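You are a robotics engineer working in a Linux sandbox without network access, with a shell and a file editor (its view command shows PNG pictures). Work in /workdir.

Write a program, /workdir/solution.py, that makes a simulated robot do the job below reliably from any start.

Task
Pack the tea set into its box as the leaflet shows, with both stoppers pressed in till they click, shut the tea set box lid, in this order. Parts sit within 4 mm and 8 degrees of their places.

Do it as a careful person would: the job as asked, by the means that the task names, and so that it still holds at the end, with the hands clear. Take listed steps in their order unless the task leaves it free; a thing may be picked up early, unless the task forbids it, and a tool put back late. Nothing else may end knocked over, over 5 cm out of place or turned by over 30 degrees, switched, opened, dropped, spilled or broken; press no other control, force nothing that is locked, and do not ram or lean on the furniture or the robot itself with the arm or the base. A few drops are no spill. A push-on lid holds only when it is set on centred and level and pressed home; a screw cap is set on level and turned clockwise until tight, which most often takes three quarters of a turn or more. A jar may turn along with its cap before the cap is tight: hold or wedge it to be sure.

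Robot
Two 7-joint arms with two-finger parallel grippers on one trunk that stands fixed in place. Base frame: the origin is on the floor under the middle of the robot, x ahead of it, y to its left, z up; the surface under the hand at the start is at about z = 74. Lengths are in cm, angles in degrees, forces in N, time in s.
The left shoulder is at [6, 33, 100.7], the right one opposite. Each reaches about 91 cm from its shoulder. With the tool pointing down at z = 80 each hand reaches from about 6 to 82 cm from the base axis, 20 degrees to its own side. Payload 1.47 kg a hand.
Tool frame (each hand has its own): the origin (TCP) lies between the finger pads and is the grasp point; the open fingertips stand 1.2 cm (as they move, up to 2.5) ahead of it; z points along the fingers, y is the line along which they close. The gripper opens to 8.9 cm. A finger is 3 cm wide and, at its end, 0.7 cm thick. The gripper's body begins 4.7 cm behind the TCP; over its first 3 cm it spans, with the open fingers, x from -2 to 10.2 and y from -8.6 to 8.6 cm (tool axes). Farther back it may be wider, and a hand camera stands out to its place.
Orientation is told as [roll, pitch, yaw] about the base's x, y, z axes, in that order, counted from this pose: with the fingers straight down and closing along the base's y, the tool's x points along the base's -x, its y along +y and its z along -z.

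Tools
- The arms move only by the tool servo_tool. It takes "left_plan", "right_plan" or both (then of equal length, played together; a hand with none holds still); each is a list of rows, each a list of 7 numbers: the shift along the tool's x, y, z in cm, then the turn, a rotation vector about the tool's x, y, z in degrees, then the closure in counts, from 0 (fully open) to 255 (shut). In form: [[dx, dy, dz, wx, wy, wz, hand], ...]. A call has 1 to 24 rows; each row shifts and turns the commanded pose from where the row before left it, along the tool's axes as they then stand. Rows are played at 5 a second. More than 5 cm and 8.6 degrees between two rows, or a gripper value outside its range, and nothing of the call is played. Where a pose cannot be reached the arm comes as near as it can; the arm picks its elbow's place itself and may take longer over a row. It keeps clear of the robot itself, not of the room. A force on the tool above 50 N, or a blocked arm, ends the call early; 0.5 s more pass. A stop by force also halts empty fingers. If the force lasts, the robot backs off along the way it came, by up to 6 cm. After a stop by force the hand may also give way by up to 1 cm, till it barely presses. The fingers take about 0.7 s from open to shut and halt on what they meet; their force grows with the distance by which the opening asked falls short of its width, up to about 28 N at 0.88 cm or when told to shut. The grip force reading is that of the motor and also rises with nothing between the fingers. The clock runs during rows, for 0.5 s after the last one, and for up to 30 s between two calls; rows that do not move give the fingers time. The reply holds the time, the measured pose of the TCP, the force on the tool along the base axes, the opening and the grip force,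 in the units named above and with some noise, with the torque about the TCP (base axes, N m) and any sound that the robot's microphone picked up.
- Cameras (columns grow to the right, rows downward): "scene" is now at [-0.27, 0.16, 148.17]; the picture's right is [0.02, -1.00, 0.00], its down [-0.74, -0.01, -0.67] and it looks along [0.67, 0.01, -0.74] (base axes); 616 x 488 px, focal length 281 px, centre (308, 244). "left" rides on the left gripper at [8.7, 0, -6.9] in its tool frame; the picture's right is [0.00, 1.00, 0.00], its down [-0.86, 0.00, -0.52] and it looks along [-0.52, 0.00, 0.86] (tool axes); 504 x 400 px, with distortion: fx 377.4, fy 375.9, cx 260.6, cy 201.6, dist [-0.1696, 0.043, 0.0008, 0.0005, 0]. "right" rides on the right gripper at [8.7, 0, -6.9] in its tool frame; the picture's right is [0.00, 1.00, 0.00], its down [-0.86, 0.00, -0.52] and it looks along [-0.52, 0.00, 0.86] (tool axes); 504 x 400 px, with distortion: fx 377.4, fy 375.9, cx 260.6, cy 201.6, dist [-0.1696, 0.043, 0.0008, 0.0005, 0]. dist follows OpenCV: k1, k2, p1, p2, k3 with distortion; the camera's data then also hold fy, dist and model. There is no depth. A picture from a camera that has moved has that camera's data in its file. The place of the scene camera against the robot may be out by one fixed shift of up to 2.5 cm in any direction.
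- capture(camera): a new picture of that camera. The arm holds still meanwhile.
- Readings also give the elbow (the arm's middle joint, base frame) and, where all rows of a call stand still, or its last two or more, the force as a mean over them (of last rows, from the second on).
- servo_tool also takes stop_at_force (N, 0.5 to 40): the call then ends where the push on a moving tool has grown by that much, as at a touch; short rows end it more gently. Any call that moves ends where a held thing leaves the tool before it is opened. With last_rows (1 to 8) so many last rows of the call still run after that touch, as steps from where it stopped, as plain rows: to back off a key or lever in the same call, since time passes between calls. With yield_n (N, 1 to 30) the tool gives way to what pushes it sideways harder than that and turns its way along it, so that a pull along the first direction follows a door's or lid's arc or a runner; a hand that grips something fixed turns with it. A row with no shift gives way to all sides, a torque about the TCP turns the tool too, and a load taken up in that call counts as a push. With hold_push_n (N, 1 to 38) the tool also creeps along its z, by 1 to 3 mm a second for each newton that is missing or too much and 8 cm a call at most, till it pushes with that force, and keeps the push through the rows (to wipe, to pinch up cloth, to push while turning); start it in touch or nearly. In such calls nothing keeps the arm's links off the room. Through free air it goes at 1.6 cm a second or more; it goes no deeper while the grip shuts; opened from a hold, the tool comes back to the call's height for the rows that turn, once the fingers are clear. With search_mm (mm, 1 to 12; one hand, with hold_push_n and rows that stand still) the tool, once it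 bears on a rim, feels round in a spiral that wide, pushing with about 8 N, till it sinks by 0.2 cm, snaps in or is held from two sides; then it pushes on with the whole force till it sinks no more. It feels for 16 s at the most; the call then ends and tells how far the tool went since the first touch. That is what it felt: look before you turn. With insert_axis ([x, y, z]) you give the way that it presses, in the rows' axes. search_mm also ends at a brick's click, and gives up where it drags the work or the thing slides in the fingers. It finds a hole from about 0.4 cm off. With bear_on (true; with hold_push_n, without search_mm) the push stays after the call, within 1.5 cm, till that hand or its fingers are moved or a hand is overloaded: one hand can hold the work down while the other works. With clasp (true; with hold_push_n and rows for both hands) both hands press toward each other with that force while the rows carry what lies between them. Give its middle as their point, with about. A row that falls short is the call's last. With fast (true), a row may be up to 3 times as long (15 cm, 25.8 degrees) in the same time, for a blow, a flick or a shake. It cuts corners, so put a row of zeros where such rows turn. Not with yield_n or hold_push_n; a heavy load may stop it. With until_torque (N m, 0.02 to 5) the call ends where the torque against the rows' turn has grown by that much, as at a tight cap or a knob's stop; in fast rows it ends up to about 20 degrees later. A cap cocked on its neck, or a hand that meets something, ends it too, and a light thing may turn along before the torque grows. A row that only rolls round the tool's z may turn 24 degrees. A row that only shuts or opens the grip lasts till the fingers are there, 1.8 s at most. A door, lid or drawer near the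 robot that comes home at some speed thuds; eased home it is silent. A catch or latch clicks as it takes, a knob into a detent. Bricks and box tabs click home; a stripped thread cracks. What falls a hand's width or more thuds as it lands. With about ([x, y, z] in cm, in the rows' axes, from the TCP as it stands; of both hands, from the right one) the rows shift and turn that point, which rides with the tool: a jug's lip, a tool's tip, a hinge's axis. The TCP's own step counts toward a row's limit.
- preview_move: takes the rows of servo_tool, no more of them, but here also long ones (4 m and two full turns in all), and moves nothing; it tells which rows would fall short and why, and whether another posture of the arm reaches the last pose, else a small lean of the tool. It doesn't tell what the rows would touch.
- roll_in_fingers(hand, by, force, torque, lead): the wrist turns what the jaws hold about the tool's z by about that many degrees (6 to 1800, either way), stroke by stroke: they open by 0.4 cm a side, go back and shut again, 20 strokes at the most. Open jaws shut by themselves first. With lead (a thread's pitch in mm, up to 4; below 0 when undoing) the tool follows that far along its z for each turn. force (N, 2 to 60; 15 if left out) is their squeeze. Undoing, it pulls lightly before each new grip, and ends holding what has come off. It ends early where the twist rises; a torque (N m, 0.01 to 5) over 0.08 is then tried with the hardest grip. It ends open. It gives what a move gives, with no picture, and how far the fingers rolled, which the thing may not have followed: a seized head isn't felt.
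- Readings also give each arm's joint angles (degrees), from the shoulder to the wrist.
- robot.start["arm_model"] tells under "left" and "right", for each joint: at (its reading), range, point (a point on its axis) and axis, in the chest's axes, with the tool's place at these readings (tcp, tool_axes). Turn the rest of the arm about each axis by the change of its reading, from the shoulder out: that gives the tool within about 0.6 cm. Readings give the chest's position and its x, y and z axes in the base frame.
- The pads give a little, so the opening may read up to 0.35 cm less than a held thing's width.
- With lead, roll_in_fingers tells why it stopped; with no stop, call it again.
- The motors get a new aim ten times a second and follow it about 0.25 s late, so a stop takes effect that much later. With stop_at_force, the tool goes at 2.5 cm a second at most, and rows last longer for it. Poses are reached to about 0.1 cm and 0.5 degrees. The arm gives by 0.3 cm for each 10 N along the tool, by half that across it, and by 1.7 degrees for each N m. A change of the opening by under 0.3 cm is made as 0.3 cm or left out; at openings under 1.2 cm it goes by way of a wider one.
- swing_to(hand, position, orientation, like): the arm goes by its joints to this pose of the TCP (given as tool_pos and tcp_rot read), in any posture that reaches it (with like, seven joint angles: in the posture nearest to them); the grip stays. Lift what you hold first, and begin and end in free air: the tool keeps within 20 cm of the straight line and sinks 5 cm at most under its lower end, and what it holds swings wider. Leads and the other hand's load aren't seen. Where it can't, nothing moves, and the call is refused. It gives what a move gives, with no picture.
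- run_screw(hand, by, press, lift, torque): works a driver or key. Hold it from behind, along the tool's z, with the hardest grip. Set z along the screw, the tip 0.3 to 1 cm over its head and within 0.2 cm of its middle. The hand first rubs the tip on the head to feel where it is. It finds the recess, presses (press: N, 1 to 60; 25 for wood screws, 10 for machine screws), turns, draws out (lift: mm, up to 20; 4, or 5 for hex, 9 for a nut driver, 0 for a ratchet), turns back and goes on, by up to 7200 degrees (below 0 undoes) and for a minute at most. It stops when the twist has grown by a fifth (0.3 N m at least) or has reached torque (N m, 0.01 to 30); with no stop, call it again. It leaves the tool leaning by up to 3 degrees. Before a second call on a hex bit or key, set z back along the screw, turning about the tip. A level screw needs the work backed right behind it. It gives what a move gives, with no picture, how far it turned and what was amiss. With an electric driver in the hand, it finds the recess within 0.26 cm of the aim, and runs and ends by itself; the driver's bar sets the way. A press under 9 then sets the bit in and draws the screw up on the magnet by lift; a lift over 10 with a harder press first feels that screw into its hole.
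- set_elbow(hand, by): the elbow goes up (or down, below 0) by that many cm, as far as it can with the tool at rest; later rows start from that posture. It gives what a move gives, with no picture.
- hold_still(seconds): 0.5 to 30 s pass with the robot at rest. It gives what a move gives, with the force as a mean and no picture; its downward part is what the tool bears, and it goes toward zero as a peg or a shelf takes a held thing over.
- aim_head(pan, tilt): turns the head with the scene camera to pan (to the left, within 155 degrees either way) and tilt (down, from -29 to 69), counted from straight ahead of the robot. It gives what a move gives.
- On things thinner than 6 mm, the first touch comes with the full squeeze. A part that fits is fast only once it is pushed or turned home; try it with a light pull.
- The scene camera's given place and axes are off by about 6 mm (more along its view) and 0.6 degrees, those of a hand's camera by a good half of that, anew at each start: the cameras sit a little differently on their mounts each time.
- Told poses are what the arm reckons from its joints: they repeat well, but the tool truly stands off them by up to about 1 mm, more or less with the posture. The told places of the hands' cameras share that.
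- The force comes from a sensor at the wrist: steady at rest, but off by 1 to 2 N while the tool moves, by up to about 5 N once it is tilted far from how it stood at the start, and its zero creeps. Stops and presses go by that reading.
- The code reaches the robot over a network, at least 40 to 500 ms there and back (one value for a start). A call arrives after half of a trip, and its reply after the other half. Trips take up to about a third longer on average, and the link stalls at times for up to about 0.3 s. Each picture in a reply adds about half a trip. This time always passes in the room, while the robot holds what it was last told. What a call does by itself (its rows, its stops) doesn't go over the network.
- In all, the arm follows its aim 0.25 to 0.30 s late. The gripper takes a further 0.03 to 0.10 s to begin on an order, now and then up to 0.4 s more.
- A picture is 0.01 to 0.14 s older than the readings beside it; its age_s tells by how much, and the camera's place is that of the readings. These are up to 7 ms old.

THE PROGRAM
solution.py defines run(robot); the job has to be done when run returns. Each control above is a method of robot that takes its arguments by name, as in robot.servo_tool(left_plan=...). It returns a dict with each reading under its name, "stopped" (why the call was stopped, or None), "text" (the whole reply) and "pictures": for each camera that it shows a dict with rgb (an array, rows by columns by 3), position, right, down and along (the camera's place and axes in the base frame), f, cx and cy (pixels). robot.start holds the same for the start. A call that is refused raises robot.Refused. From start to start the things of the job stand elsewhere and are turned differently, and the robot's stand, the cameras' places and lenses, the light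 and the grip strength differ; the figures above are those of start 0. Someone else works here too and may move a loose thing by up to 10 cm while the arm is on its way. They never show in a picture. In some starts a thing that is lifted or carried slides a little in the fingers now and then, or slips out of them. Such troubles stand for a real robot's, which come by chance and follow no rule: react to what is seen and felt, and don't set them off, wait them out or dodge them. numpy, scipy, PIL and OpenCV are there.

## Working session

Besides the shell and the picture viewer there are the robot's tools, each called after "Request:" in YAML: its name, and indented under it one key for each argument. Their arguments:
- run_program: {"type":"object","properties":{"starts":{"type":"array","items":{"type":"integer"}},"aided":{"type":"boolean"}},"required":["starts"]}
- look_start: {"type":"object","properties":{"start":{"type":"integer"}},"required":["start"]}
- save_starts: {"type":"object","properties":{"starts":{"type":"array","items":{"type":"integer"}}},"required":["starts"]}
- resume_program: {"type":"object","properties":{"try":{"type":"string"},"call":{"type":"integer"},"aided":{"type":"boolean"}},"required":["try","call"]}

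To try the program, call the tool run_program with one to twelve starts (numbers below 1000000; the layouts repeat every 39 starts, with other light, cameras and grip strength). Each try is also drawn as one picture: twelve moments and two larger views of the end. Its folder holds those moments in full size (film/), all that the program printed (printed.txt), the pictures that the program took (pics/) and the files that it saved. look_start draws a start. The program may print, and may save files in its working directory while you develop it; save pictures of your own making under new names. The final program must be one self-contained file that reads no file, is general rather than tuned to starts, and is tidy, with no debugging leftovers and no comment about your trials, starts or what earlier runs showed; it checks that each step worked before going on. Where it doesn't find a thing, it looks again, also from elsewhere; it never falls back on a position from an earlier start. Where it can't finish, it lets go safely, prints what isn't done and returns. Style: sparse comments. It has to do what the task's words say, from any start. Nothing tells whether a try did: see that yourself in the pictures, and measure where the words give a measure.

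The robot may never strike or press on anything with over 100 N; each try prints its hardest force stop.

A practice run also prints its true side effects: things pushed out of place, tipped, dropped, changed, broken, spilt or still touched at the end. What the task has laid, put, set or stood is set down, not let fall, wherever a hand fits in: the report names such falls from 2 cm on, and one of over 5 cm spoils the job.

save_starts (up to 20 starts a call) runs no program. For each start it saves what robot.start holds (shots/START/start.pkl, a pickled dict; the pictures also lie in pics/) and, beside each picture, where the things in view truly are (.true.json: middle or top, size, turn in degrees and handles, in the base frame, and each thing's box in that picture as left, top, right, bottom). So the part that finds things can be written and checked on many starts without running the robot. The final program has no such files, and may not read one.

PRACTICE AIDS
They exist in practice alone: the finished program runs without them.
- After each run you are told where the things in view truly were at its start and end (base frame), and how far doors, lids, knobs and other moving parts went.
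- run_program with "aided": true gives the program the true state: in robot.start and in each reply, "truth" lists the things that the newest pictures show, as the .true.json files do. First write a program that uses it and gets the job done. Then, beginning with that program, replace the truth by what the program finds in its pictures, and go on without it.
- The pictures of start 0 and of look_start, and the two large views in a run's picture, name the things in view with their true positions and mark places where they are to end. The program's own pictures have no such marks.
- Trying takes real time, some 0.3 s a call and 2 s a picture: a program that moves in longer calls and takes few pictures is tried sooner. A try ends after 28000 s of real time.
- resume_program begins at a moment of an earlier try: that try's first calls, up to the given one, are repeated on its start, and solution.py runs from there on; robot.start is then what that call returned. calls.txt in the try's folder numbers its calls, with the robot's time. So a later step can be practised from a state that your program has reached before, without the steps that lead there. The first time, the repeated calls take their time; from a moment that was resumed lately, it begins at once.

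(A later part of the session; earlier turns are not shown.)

View /workdir/runs/012_start27/film.png

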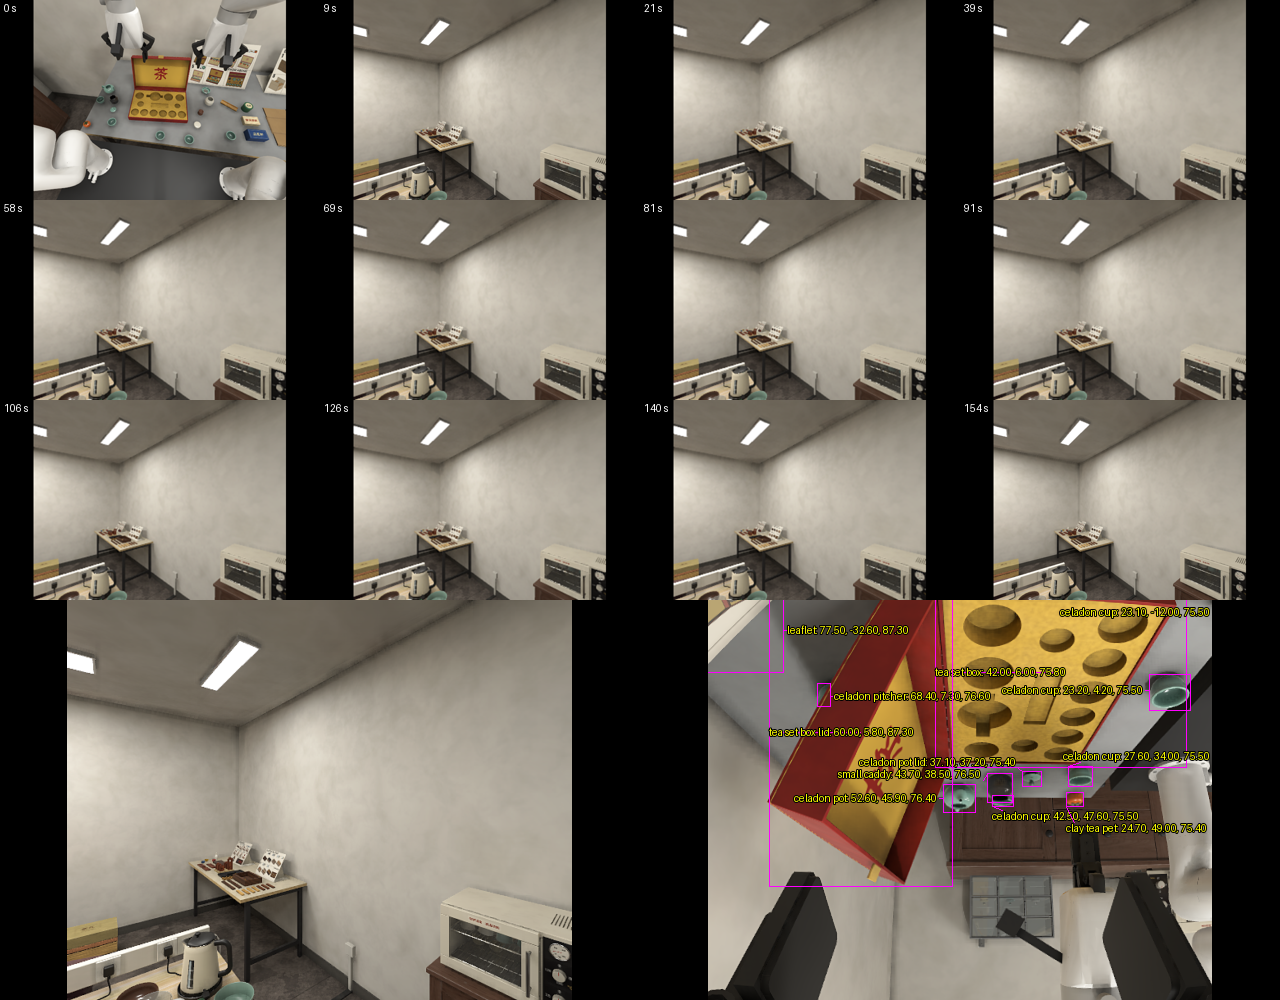

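```bash
cd /workdir; python3 dev/mk.py 012_start27 3 .8 5 7 9 11 13 15; grep -n "" runs/012_start27/calls.txt | sed -n '36,52p' | tr '\n' ' '
```

```text
42
36:36 57.7 s servo_tool 37:37 63.7 s servo_tool 38:38 63.8 s capture 39:39 63.9 s capture 40:40 67.1 s servo_tool 41:41 69.2 s servo_tool 42:42 70.9 s servo_tool 43:43 72.7 s servo_tool 44:44 72.8 s capture 45:45 72.9 s capture 46:46 73.7 s servo_tool 47:47 76.3 s hold_still 48:48 76.3 s capture 49:49 76.5 s capture 50:50 78.9 s servo_tool 51:51 80.1 s servo_tool 52:52 81.3 s servo_tool 
```

View /workdir/dev/v.png

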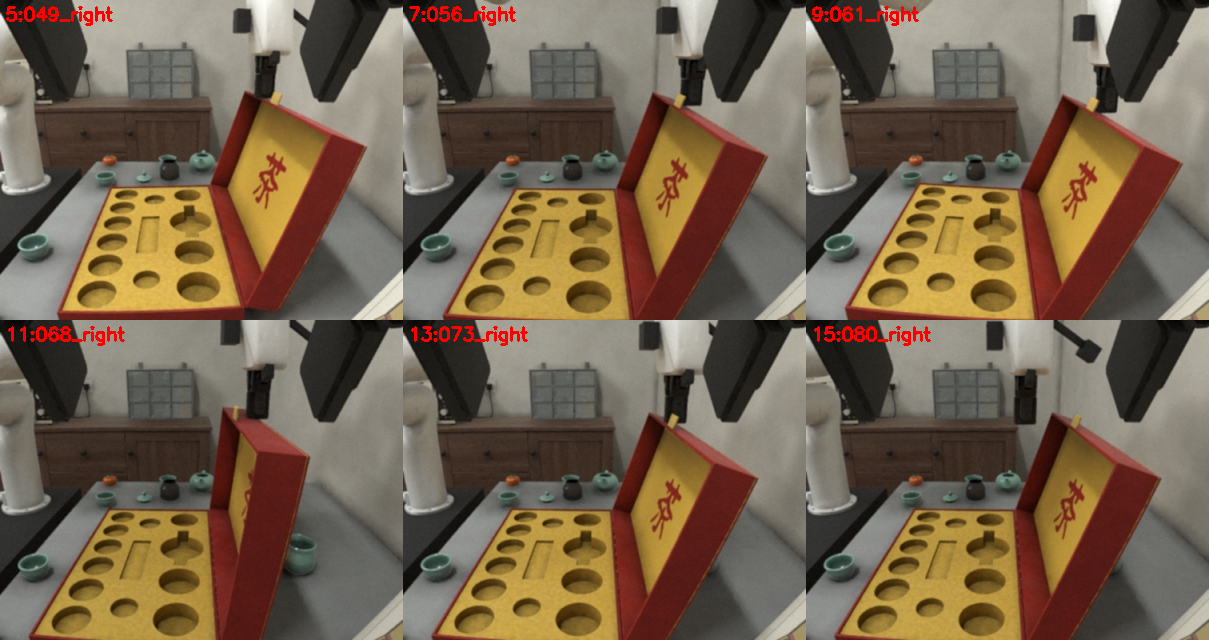

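```bash
cd /workdir; python3 -c "
import json
for t in json.load(open('shots/27/pics/000_scene.true.json'))['things']:
    if 'now' in t or 'box' in t['name']: print(t)"; cat dev/k0.py dev/lib0.py dev/exp_common.py > solution.py; cat >> solution.py <<'E'
def extra(r): return [l[:40] for l in r['text'].split('\n') if not l.startswith(('left','right','chest','head','clock'))]
def run(robot):
    global print
    import builtins
    b=B(robot); K={h:Kin(robot.start,h) for h in ('left','right')}
    P=builtins.print; print=lambda *a:None
    swing(b,K,'right',[35,-45,115],180); swing(b,K,'left',[35,35,115],180)
    robot.aim_head(pan=140,tilt=0); robot.capture(camera='scene');robot.capture(camera='left')
    h='left';hinge=np.array([55.0,8.5,77.7]);v=np.array([np.cos(np.radians(4)),np.sin(np.radians(4)),0]);Z=np.array([0,0,1.])
    def pt(a,rho,n): 
        a=np.radians(a);return hinge+rho*(-np.cos(a)*v+np.sin(a)*Z)+n*(np.sin(a)*v+np.cos(a)*Z)
    def state():
        r=b.cap('right');return [t['now'] for t in r['truth'] if 'now' in t and 'tea' in t['name']]
    def pose(a):
        tilt=np.interp(a,[0,60,108],[20,0,20]);R=tool_rot(184,tilt);d=np.radians(90-a-tilt)
        x=np.clip(d,-.6,.8)*1.1
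        return pt(a,23.6,.3)+R@[x,0,.4-2.48],R
    swing(b,K,'right',[50,-25,106],90,-40)
    p,R=pose(108);swing(b,K,h,p-4*R[:,2],184,20);P(b.st['left_tool_pos'],p-4*R[:,2])
    b.move(h,p-4*R[:,2],R,grip=CNT(5));cap(b,h,'t');b.move(h,p,R,step=1,stop_at_force=4);cap(b,h,'t');P(state(),extra(b.st))
    a=108
    for a1 in (95,80,65,50,35,20,8,0):
        b.move(h,*pose(a),grip=CNT(2.75));P('grip',b.st['left_opening'],b.st['left_grip_force'])
        F=[]
        for a in np.linspace(a,a1,4)[1:]:
            b.move(h,*pose(a),step=.5);F.append(b.st['left_wrist_force']+extra(b.st))
            if np.linalg.norm(b.st['left_wrist_force'])>15: P(F);return
        s0=state();b.move(h,*pose(a),grip=CNT(5));e=extra(b.st);r=robot.hold_still(seconds=2);s1=state()
        P(a1,F,s0,s1,e,extra(r))
        if abs(s1[0]-a)>.7:
            p,R=pose(a);b.move(h,p+[0,0,5],R);a=s1[0]
            if a<5: break
            p,R=pose(a);b.move(h,p+[0,0,5],R);b.move(h,p,R,step=1,stop_at_force=4)
    b.move(h,b.pose(h)[0]+[-2,0,10],b.pose(h)[1])
E
```

```text
{'name': 'tea set box', 'centre': [43.8, 7.7, 75.8], 'size': [36.4, 22.4, 3.7], 'yaw': -86.0, 'tilt': 0, 'foot_top_z': [74.0, 77.7], 'box': [230, 218, 377, 301]}
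{'name': 'tea set box lid', 'centre': [61.7, 9.0, 87.3], 'handles': [[62.5, 9.0, 99.8]], 'moves': 'turns', 'axis': [-0.07, 1.0, 0.0], 'pivot': [55.0, 8.5, 77.7], 'now': 108.0, 'shut_open': [0.0, 108.0], 'box': [238, 135, 385, 224]}
```

Request:
run_program:
  starts: [27]
  aided: true

```text
start 27: the program ran to its end; ended at 105 s after 74 calls; force stops 0; side effects: none; picture: runs/013_start27/film.png
truly, at the start (base frame, cm): tea set box middle [43.8, 7.7, 75.8], turned -86.0 degrees; celadon pot middle [52.6, 45.9, 76.4], turned -97.0 degrees; celadon pot lid middle [37.1, 37.2, 75.4], turned -90.0 degrees; celadon strainer middle [60.9, -24.2, 75.2], turned 178.0 degrees; small caddy middle [43.7, 38.5, 76.5], turned 178.0 degrees; small caddy middle [51.2, -25.5, 76.5], turned -152.0 degrees; celadon cup middle [42.5, 47.6, 75.5], turned 67.0 degrees; celadon cup middle [27.6, 34.0, 75.5], turned -33.0 degrees; celadon cup middle [23.2, 4.2, 75.5], turned -115.0 degrees; celadon cup middle [28.4, -35.4, 75.5], turned -35.0 degrees; celadon cup middle [23.1, -12.0, 75.5], turned -171.0 degrees; clay tea pet middle [24.7, 49.0, 75.4], turned 146.0 degrees; clay lid rest middle [42.3, -19.6, 75.3], turned -112.0 degrees; bamboo scoop middle [50.5, -38.8, 74.7], turned -121.0 degrees; caddy stopper middle [33.0, -17.0, 75.1], turned 103.0 degrees; tea set box lid middle [61.7, 9.0, 87.3], turned to 108.0 degrees (shut 0.0, open 108.0)
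truly, at the end (base frame, cm): tea set box middle [44.7, 7.8, 75.8], turned -85.0 degrees; celadon pot middle [52.6, 45.9, 76.4], turned -97.0 degrees; celadon pot lid middle [37.1, 37.2, 75.4], turned -90.0 degrees; celadon pitcher middle [68.4, 7.3, 76.6], turned -91.0 degrees; small caddy middle [43.7, 38.5, 76.5], turned 178.0 degrees; small caddy middle [51.2, -25.5, 76.5], turned -152.0 degrees; celadon cup middle [42.5, 47.6, 75.5], turned 67.0 degrees; celadon cup middle [61.8, 21.7, 75.5], turned 58.0 degrees; celadon cup middle [27.6, 34.0, 75.5], turned -33.0 degrees; celadon cup middle [23.2, 4.2, 75.5], turned -115.0 degrees; celadon cup middle [23.1, -12.0, 75.5], turned -171.0 degrees; clay tea pet middle [24.7, 49.0, 75.4], turned 146.0 degrees; clay lid rest middle [42.3, -19.6, 75.3], turned -112.0 degrees; caddy stopper middle [71.0, 26.9, 75.1], turned -163.0 degrees; tea set box lid middle [44.6, 7.8, 81.1], turned to -0.0 degrees (shut 0.0, open 108.0); leaflet middle [77.5, -32.6, 87.3], turned -92.0 degrees
truly, parts that move: tea set box lid turns from 0 (shut) to 108 (open) degrees: 108 at the start, -0 to 108 on the way, -0 at the end
[59.84, 8.95, 105.54] [ 59.87   8.84 105.54]
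[108.0] []
grip 3.19 16.7
95 [[-0.5, -0.1, -5.1], [0.1, 0.5, -4.8], [0.1, 0.3, -4.4]] [95.3] [108.0] [] []
grip 3.19 19.8
80 [[0.7, -0.4, 0.7], [0.8, -1.1, -1.6], [1.3, 0.5, -3.8]] [81.3] [108.0] [] []
grip 3.19 16.8
65 [[0.7, 0.3, -3.0], [0.9, -0.5, -1.6], [-2.7, 3.0, 6.3]] [67.8] [67.9] [] []
grip 3.19 17.3
50 [[-1.6, 0.9, 4.0], [-3.7, 0.7, 6.5], [-5.3, 1.4, 8.9]] [50.8] [50.5] [] []
grip 3.19 11.0
35 [[2.4, -1.2, 0.0], [1.7, 2.0, 0.0], [0.5, 2.1, -0.1]] [34.6] [30.5] [] []
grip 2.75 0.1
20 [[0.2, -0.3, 0.1], [0.2, -0.1, 0.1], [0.0, -0.4, 0.0]] [-0.0] [-0.0] [] []
```

```bash
cd /workdir; python3 - <<'E'
s=open('solution.py').read()
i=s.index('    def pose(a):')
s=s[:i]+'''    def pose(a,d):
        R=tool_rot(184,90-a-d);dd=np.radians(d)
        return pt(a,22.9,.3)+R@[1.6*np.sign(d),0,-2.48],R
    swing(b,K,'right',[50,-25,106],90,-40)
    p,R=pose(108,-40);swing(b,K,h,p-4*R[:,2],184,22)
    a=108
    for a1,d in ((72,-40),(62,-40),(52,20),(42,20),(30,40),(15,50)):
        p,R=pose(a,d);er=pt(a,1,0)-hinge
        b.move(h,p+4*er,R,grip=CNT(5));b.move(h,p,R,step=1,stop_at_force=4)
        b.move(h,p,R,grip=CNT(2.9));P('grip',b.st['left_opening'],b.st['left_grip_force'],b.st['left_wrist_force'])
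        F=[]
        for a in np.linspace(a,a1,4)[1:]:
            b.move(h,*pose(a,d),step=.5);F.append(b.st['left_wrist_force']+extra(b.st))
            if np.linalg.norm(b.st['left_wrist_force'])>15: P(F);return
        s0=state();p,R=pose(a,d);b.move(h,p+4*(pt(a,1,0)-hinge),R,grip=CNT(5),step=1);e=extra(b.st);S=[]
        for i in range(4):
            S+=state();r=robot.hold_still(seconds=1);S+=extra(r)
        P(a1,F,s0,e,S);a=state()[0]
        if a<5: break
        if a>100: b.move(h,[55,8.5,108],R)
'''
open('solution.py','w').write(s)
E
```

```text
(no output)
```

Request:
run_program:
  starts: [27]
  aided: true

```text
start 27: the program ran to its end; ended at 173 s after 117 calls; force stops 0; side effects: none; picture: runs/014_start27/film.png
truly, at the start (base frame, cm): tea set box middle [43.8, 7.7, 75.8], turned -86.0 degrees; celadon pot middle [52.6, 45.9, 76.4], turned -97.0 degrees; celadon pot lid middle [37.1, 37.2, 75.4], turned -90.0 degrees; celadon strainer middle [60.9, -24.2, 75.2], turned 178.0 degrees; small caddy middle [43.7, 38.5, 76.5], turned 178.0 degrees; small caddy middle [51.2, -25.5, 76.5], turned -152.0 degrees; celadon cup middle [42.5, 47.6, 75.5], turned 67.0 degrees; celadon cup middle [27.6, 34.0, 75.5], turned -33.0 degrees; celadon cup middle [23.2, 4.2, 75.5], turned -115.0 degrees; celadon cup middle [28.4, -35.4, 75.5], turned -35.0 degrees; celadon cup middle [23.1, -12.0, 75.5], turned -171.0 degrees; clay tea pet middle [24.7, 49.0, 75.4], turned 146.0 degrees; clay lid rest middle [42.3, -19.6, 75.3], turned -112.0 degrees; bamboo scoop middle [50.5, -38.8, 74.7], turned -121.0 degrees; caddy stopper middle [33.0, -17.0, 75.1], turned 103.0 degrees; tea set box lid middle [61.7, 9.0, 87.3],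 turned to 108.0 degrees (shut 0.0, open 108.0)
truly, at the end (base frame, cm): tea set box middle [43.9, 7.7, 75.8], turned -86.0 degrees; celadon pot middle [52.6, 45.9, 76.4], turned -97.0 degrees; celadon pot lid middle [37.1, 37.2, 75.4], turned -90.0 degrees; small caddy middle [43.7, 38.5, 76.5], turned 178.0 degrees; celadon cup middle [42.5, 47.6, 75.5], turned 67.0 degrees; celadon cup middle [27.6, 34.0, 75.5], turned -33.0 degrees; celadon cup middle [23.2, 4.2, 75.5], turned -115.0 degrees; celadon cup middle [23.1, -12.0, 75.5], turned -171.0 degrees; clay tea pet middle [24.7, 49.0, 75.4], turned 146.0 degrees; tea set box lid middle [61.7, 9.0, 87.3], turned to 108.0 degrees (shut 0.0, open 108.0); leaflet middle [77.5, -32.6, 87.3], turned -92.0 degrees
truly, parts that move: tea set box lid turns from 0 (shut) to 108 (open) degrees: 108 at the start, 108 to 108 on the way, 108 at the end
grip 2.88 0.1 [0.6, -0.4, -0.2]
72 [[0.3, 0.0, 0.0], [0.2, 0.1, 0.0], [0.4, -0.4, -0.2]] [108.0] [] [108.0, 108.0, 108.0, 108.0]
grip 3.08 4.5 [-0.3, 0.3, -0.1]
62 [[0.2, 0.2, -0.1, 'stopped in row 3 (left hand): the held t'], [-0.1, -0.7, -0.3], [0.3, -0.4, 0.0]] [108.0] [] [108.0, 108.0, 108.0, 108.0]
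grip 2.88 0.2 [-0.2, 0.0, -0.2]
52 [[0.1, 0.1, 0.1], [0.0, -0.5, -0.8], [0.2, -0.4, 0.2]] [108.0] [] [108.0, 108.0, 108.0, 108.0]
grip 2.88 0.0 [0.1, -0.5, -0.1]
42 [[0.0, 0.2, 0.5], [0.1, -0.2, 0.0], [0.2, -0.2, 0.4]] [108.0] [] [108.0, 108.0, 108.0, 108.0]
grip 2.88 0.0 [-0.1, 0.3, -0.1]
30 [[-0.2, 0.5, -0.1], [-0.1, 0.1, -0.1], [-0.1, -0.1, 0.1]] [108.0] [] [108.0, 108.0, 108.0, 108.0]
grip 2.88 0.1 [-0.4, 0.0, -0.2]
15 [[0.0, 0.2, 0.1], [-0.1, -0.1, -0.1], [0.3, -0.4, -0.1]] [108.0] [] [108.0, 108.0, 108.0, 108.0]
```

```bash
cd /workdir; sed -i 's/R@\[1.6\*np.sign(d),0,-2.48\]/R@[-1.6*np.sign(d),0,-2.48]/; s/pt(a,22.9,.3)+R/pt(a,22.7,.3)+R/' solution.py; grep -n "22.7" solution.py
```

```text
124:        return pt(a,22.7,.3)+R@[-1.6*np.sign(d),0,-2.48],R
```

Request:
run_program:
  starts: [27]
  aided: true

```text
start 27: the program ran to its end; ended at 63 s after 42 calls; force stops 0; side effects: none; picture: runs/015_start27/film.png
truly, at the start (base frame, cm): tea set box middle [43.8, 7.7, 75.8], turned -86.0 degrees; celadon pot middle [52.6, 45.9, 76.4], turned -97.0 degrees; celadon pot lid middle [37.1, 37.2, 75.4], turned -90.0 degrees; celadon strainer middle [60.9, -24.2, 75.2], turned 178.0 degrees; small caddy middle [43.7, 38.5, 76.5], turned 178.0 degrees; small caddy middle [51.2, -25.5, 76.5], turned -152.0 degrees; celadon cup middle [42.5, 47.6, 75.5], turned 67.0 degrees; celadon cup middle [27.6, 34.0, 75.5], turned -33.0 degrees; celadon cup middle [23.2, 4.2, 75.5], turned -115.0 degrees; celadon cup middle [28.4, -35.4, 75.5], turned -35.0 degrees; celadon cup middle [23.1, -12.0, 75.5], turned -171.0 degrees; clay tea pet middle [24.7, 49.0, 75.4], turned 146.0 degrees; clay lid rest middle [42.3, -19.6, 75.3],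 turned -112.0 degrees; bamboo scoop middle [50.5, -38.8, 74.7], turned -121.0 degrees; caddy stopper middle [33.0, -17.0, 75.1], turned 103.0 degrees; tea set box lid middle [61.7, 9.0, 87.3], turned to 108.0 degrees (shut 0.0, open 108.0)
truly, at the end (base frame, cm): tea set box middle [43.4, 7.7, 75.8], turned -86.0 degrees; celadon pot middle [52.6, 45.9, 76.4], turned -97.0 degrees; celadon pot lid middle [37.1, 37.2, 75.4], turned -90.0 degrees; celadon pitcher middle [68.4, 7.3, 76.6], turned -91.0 degrees; small caddy middle [43.7, 38.5, 76.5], turned 178.0 degrees; celadon cup middle [42.5, 47.6, 75.5], turned 67.0 degrees; celadon cup middle [61.8, 21.7, 75.5], turned 58.0 degrees; celadon cup middle [27.6, 34.0, 75.5], turned -33.0 degrees; celadon cup middle [23.2, 4.2, 75.5], turned -115.0 degrees; celadon cup middle [23.1, -12.0, 75.5], turned -171.0 degrees; clay tea pet middle [24.7, 49.0, 75.4], turned 146.0 degrees; caddy stopper middle [71.0, 26.9, 75.1], turned -163.0 degrees; tea set box lid middle [43.3, 7.7, 81.1], turned to -0.0 degrees (shut 0.0, open 108.0); leaflet middle [77.5, -32.6, 87.3], turned -92.0 degrees
truly, parts that move: tea set box lid turns from 0 (shut) to 108 (open) degrees: 108 at the start, -0 to 108 on the way, -0 at the end
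grip 3.19 13.7 [-0.9, 0.1, -5.5]
72 [[-0.1, -1.0, -4.8], [1.0, -1.0, -4.8], [1.6, 0.1, -4.2]] [73.3] [] [108.0, 108.0, 108.0, 108.0]
grip 3.19 10.8 [-0.9, -1.3, 2.3]
62 [[0.9, -1.4, 3.9], [-0.4, -1.5, 5.9], [-2.7, -0.2, 5.0]] [61.8] ['heard: thud'] [-0.0, -0.0, -0.0, -0.0]
```

```bash
cd /workdir/dev; cat > data.py <<'E'
import pickle,glob,cv2,numpy as np
from lay2 import layout
STARTS=[0,7,27,8,10,12,15,19,21,23,31,32,33,34,25]
def survey(s):
    f=glob.glob(f'/workdir/runs/01[01]_start{s}/log.pkl')[0]
    out,st=pickle.load(open(f,'rb'))
    for o in out: o[3]['rgb']=cv2.imdecode(o[3]['rgb'],1)
    return out,st
KIND={'celadon pot':'pot','celadon pot lid':'pot lid','celadon pitcher':'pitcher','celadon strainer':'strainer','celadon cup':'cup','clay tea pet':'pet','clay lid rest':'rest','bamboo scoop':'scoop'}
def parts(s):
    T=layout(s);out=[]
    for base in ('caddy','stopper'):
        L=sorted([t for t in T if t['name'].endswith(base)],key=lambda t:-t['centre'][1])
        for t in L:
            out.append((('black ' if (t is L[0] if len(L)==2 else t['centre'][1]>T[0]['centre'][1]) else 'white ')+base,t))
    out+=[(KIND[t['name']],t) for t in T if t['name'] in KIND]
    return T[0],out
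E
cat > col.py <<'E'
from data import *
from cam import Cam
import collections
S=collections.defaultdict(list)
for s in STARTS:
    out,st=survey(s);box,P=parts(s)
    for tag,h,rd,pic,tr in out:
        if h=='scene': continue
        c=Cam(pic);im=cv2.GaussianBlur(pic['rgb'].astype(np.float32),(0,0),1);lg=np.log(im+8)
        F=np.dstack([lg[...,1]-lg[...,0],lg[...,1]-lg[...,2],np.log(im.mean(2)+8)])
        m=(np.abs(F[...,0])<.2)&(np.abs(F[...,1])<.2)&(im.mean(2)>75);ref=np.median(F[m],0);S['table '+tag].append(np.r_[ref,0])
        for k,t in P:
            ctr=np.array(t['centre'])
            if not any(np.allclose(x['centre'],ctr) for x in tr): continue
            a=np.arange(24)*np.pi/12;r=t['size'][1]/2;ring=np.c_[np.cos(a),np.sin(a),0*a]
            u=c.proj(ctr+ring*r*(.75 if k!='scoop' else .5));o=c.proj(ctr+ring*r*2)
            if u.min()<0 or u[:,0].max()>503 or u[:,1].max()>270 or o.min()<0 or o[:,0].max()>503: continue
            v=np.median(F[u[:,1].astype(int),u[:,0].astype(int)],0);w=np.median(F[o[:,1].astype(int),o[:,0].astype(int)],0)
            S[k].append(np.r_[v-ref,v[2]-w[2]])
        for k,l in (('foam',(5,-3.7,3.4)),('foam',(-7,1.5,3.4))):
            a=np.radians(box['yaw']);u=c.proj(np.r_[box['centre'][:2],74]+[l[0]*np.cos(a)-l[1]*np.sin(a),l[0]*np.sin(a)+l[1]*np.cos(a),l[2]]).astype(int)
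            if tag=='box' and 0<u[0]<504 and 0<u[1]<270: S[k].append(np.r_[F[u[1],u[0]]-ref,0])
np.set_printoptions(precision=2,suppress=True,linewidth=170)
for k,v in sorted(S.items()):
    q=np.percentile(v,[5,50,95],axis=0).T;print('%-14s %3d'%(k,len(v)),*q)
E
python3 col.py
```

```text
black caddy     23 [-0.03 -0.02  0.  ] [-0.03 -0.01  0.02] [-1.15 -0.92 -0.62] [-1.05 -0.76 -0.54]
black stopper   19 [-0.09 -0.02  0.01] [-0.03 -0.01  0.04] [-0.99 -0.73 -0.42] [-0.91 -0.74 -0.41]
cup            127 [0.12 0.25 0.28] [0.05 0.07 0.1 ] [-0.82 -0.31  0.15] [-0.49 -0.31 -0.12]
foam            60 [-0.22 -0.2  -0.13] [0.67 0.72 0.76] [-0.1   0.04  0.16] [0. 0. 0.]
pet             21 [-0.64 -0.57 -0.4 ] [0.09 0.49 0.61] [-0.89 -0.23  0.02] [-0.36 -0.16  0.53]
pitcher         18 [-0.17  0.2   0.22] [0.05 0.07 0.2 ] [-0.82 -0.47 -0.14] [-0.46 -0.29 -0.01]
pot             20 [-0.95  0.2   0.22] [0.05 0.06 0.08] [-0.53 -0.06  0.13] [-0.12  0.03  0.14]
pot lid         28 [-0.26  0.19  0.22] [0.02 0.05 0.1 ] [-0.8   0.09  0.5 ] [-0.13  0.06  0.18]
rest            17 [-0.32 -0.28 -0.2 ] [0.08 0.12 0.16] [-0.88 -0.45 -0.29] [-0.56 -0.47 -0.3 ]
scoop           22 [-0.3  -0.27 -0.24] [0.41 0.52 0.56] [-0.55 -0.17 -0.07] [-0.18 -0.06  0.01]
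strainer         9 [-0.23  0.22  0.24] [0.06 0.07 0.08] [-0.54 -0.15  0.  ] [-0.37 -0.06  0.02]
table behind    14 [-0.05  0.    0.06] [-0.05 -0.02  0.06] [4.83 4.96 5.07] [0. 0. 0.]
table box       30 [-0.05  0.01  0.06] [-0.06 -0.01  0.06] [4.86 5.01 5.24] [0. 0. 0.]
table far       30 [-0.05  0.01  0.06] [-0.05 -0.01  0.07] [4.89 4.97 5.22] [0. 0. 0.]
table near      30 [-0.06  0.01  0.06] [-0.06 -0.01  0.06] [4.75 5.02 5.15] [0. 0. 0.]
white caddy     14 [-0.11 -0.03 -0.02] [0.05 0.06 0.29] [-0.18  0.18  0.27] [-0.07  0.19  0.47]
white stopper   14 [-0.03 -0.03  0.01] [0.01 0.06 0.07] [0.18 0.4  0.48] [0.28 0.37 0.43]
```

```bash
cd /workdir/dev; cat > close.py <<'E'
import pickle,numpy as np,cv2
from cam import *
from data import parts
from kin import rot_of
L8=pickle.load(open('/workdir/runs/008_start24/log.pkl','rb'));L9=pickle.load(open('/workdir/runs/009_start24/log.pkl','rb'))
print([l[0] for l in L8 if l[0].startswith('above')])
P=dict(parts(24)[1])
def rect(c,o,ex,ez,xr,zr,S,step=1):
    u,v=np.meshgrid(np.arange(xr[0],xr[1],1/S),np.arange(zr[1],zr[0],-1/S))
    m=c.proj(o+u[...,None]*ex+v[...,None]*ez).astype(np.float32)-.5
    im=cv2.remap(c.rgb,m[...,0],m[...,1],cv2.INTER_CUBIC)[...,::-1].copy();g=im.copy()
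    for x in range(xr[0],xr[1],step): cv2.line(g,((x-xr[0])*S,0),((x-xr[0])*S,im.shape[0]),(255,0,0) if x%5==0 else (0,255,255),1)
    for y in range(zr[0],zr[1],step): cv2.line(g,(0,(zr[1]-y)*S),(im.shape[1],(zr[1]-y)*S),(255,0,0) if y%5==0 else (0,255,255),1)
    return cv2.addWeighted(im,.75,g,.25,0)
ims=[]
for L,tag,k,z,w in ((L8,'above pot','pot',3.5,6),(L9,'above pitcher','pitcher',5.2,4),(L8,'above pitcher','pitcher',5.2,4),(L9,'above potlid','pot lid',1.3,3),(L8,'above pet','pet',2.4,3),(L8,'above strainer','strainer',2.4,4),(L8,'above rest','rest',2.6,3),(L8,'above scoop','scoop',1.5,6)):
    l=[l for l in L if l[0]==tag][0];t=P[k];a=np.radians(t['yaw'])
    ims.append(rect(Cam(l[3]),np.r_[t['centre'][:2],74+z],np.array([np.cos(a),np.sin(a),0]),np.array([-np.sin(a),np.cos(a),0]),(-w,w),(-w,w),240//w))
cv2.imwrite('v.png',np.vstack([np.hstack(ims[:4]),np.hstack(ims[4:])]))
E
python3 close.py
```

```text
['above pot', 'above potlid', 'above caddy', 'above pet', 'above stopper', 'above pitcher', 'above strainer', 'above cup', 'above rest', 'above scoop']
```

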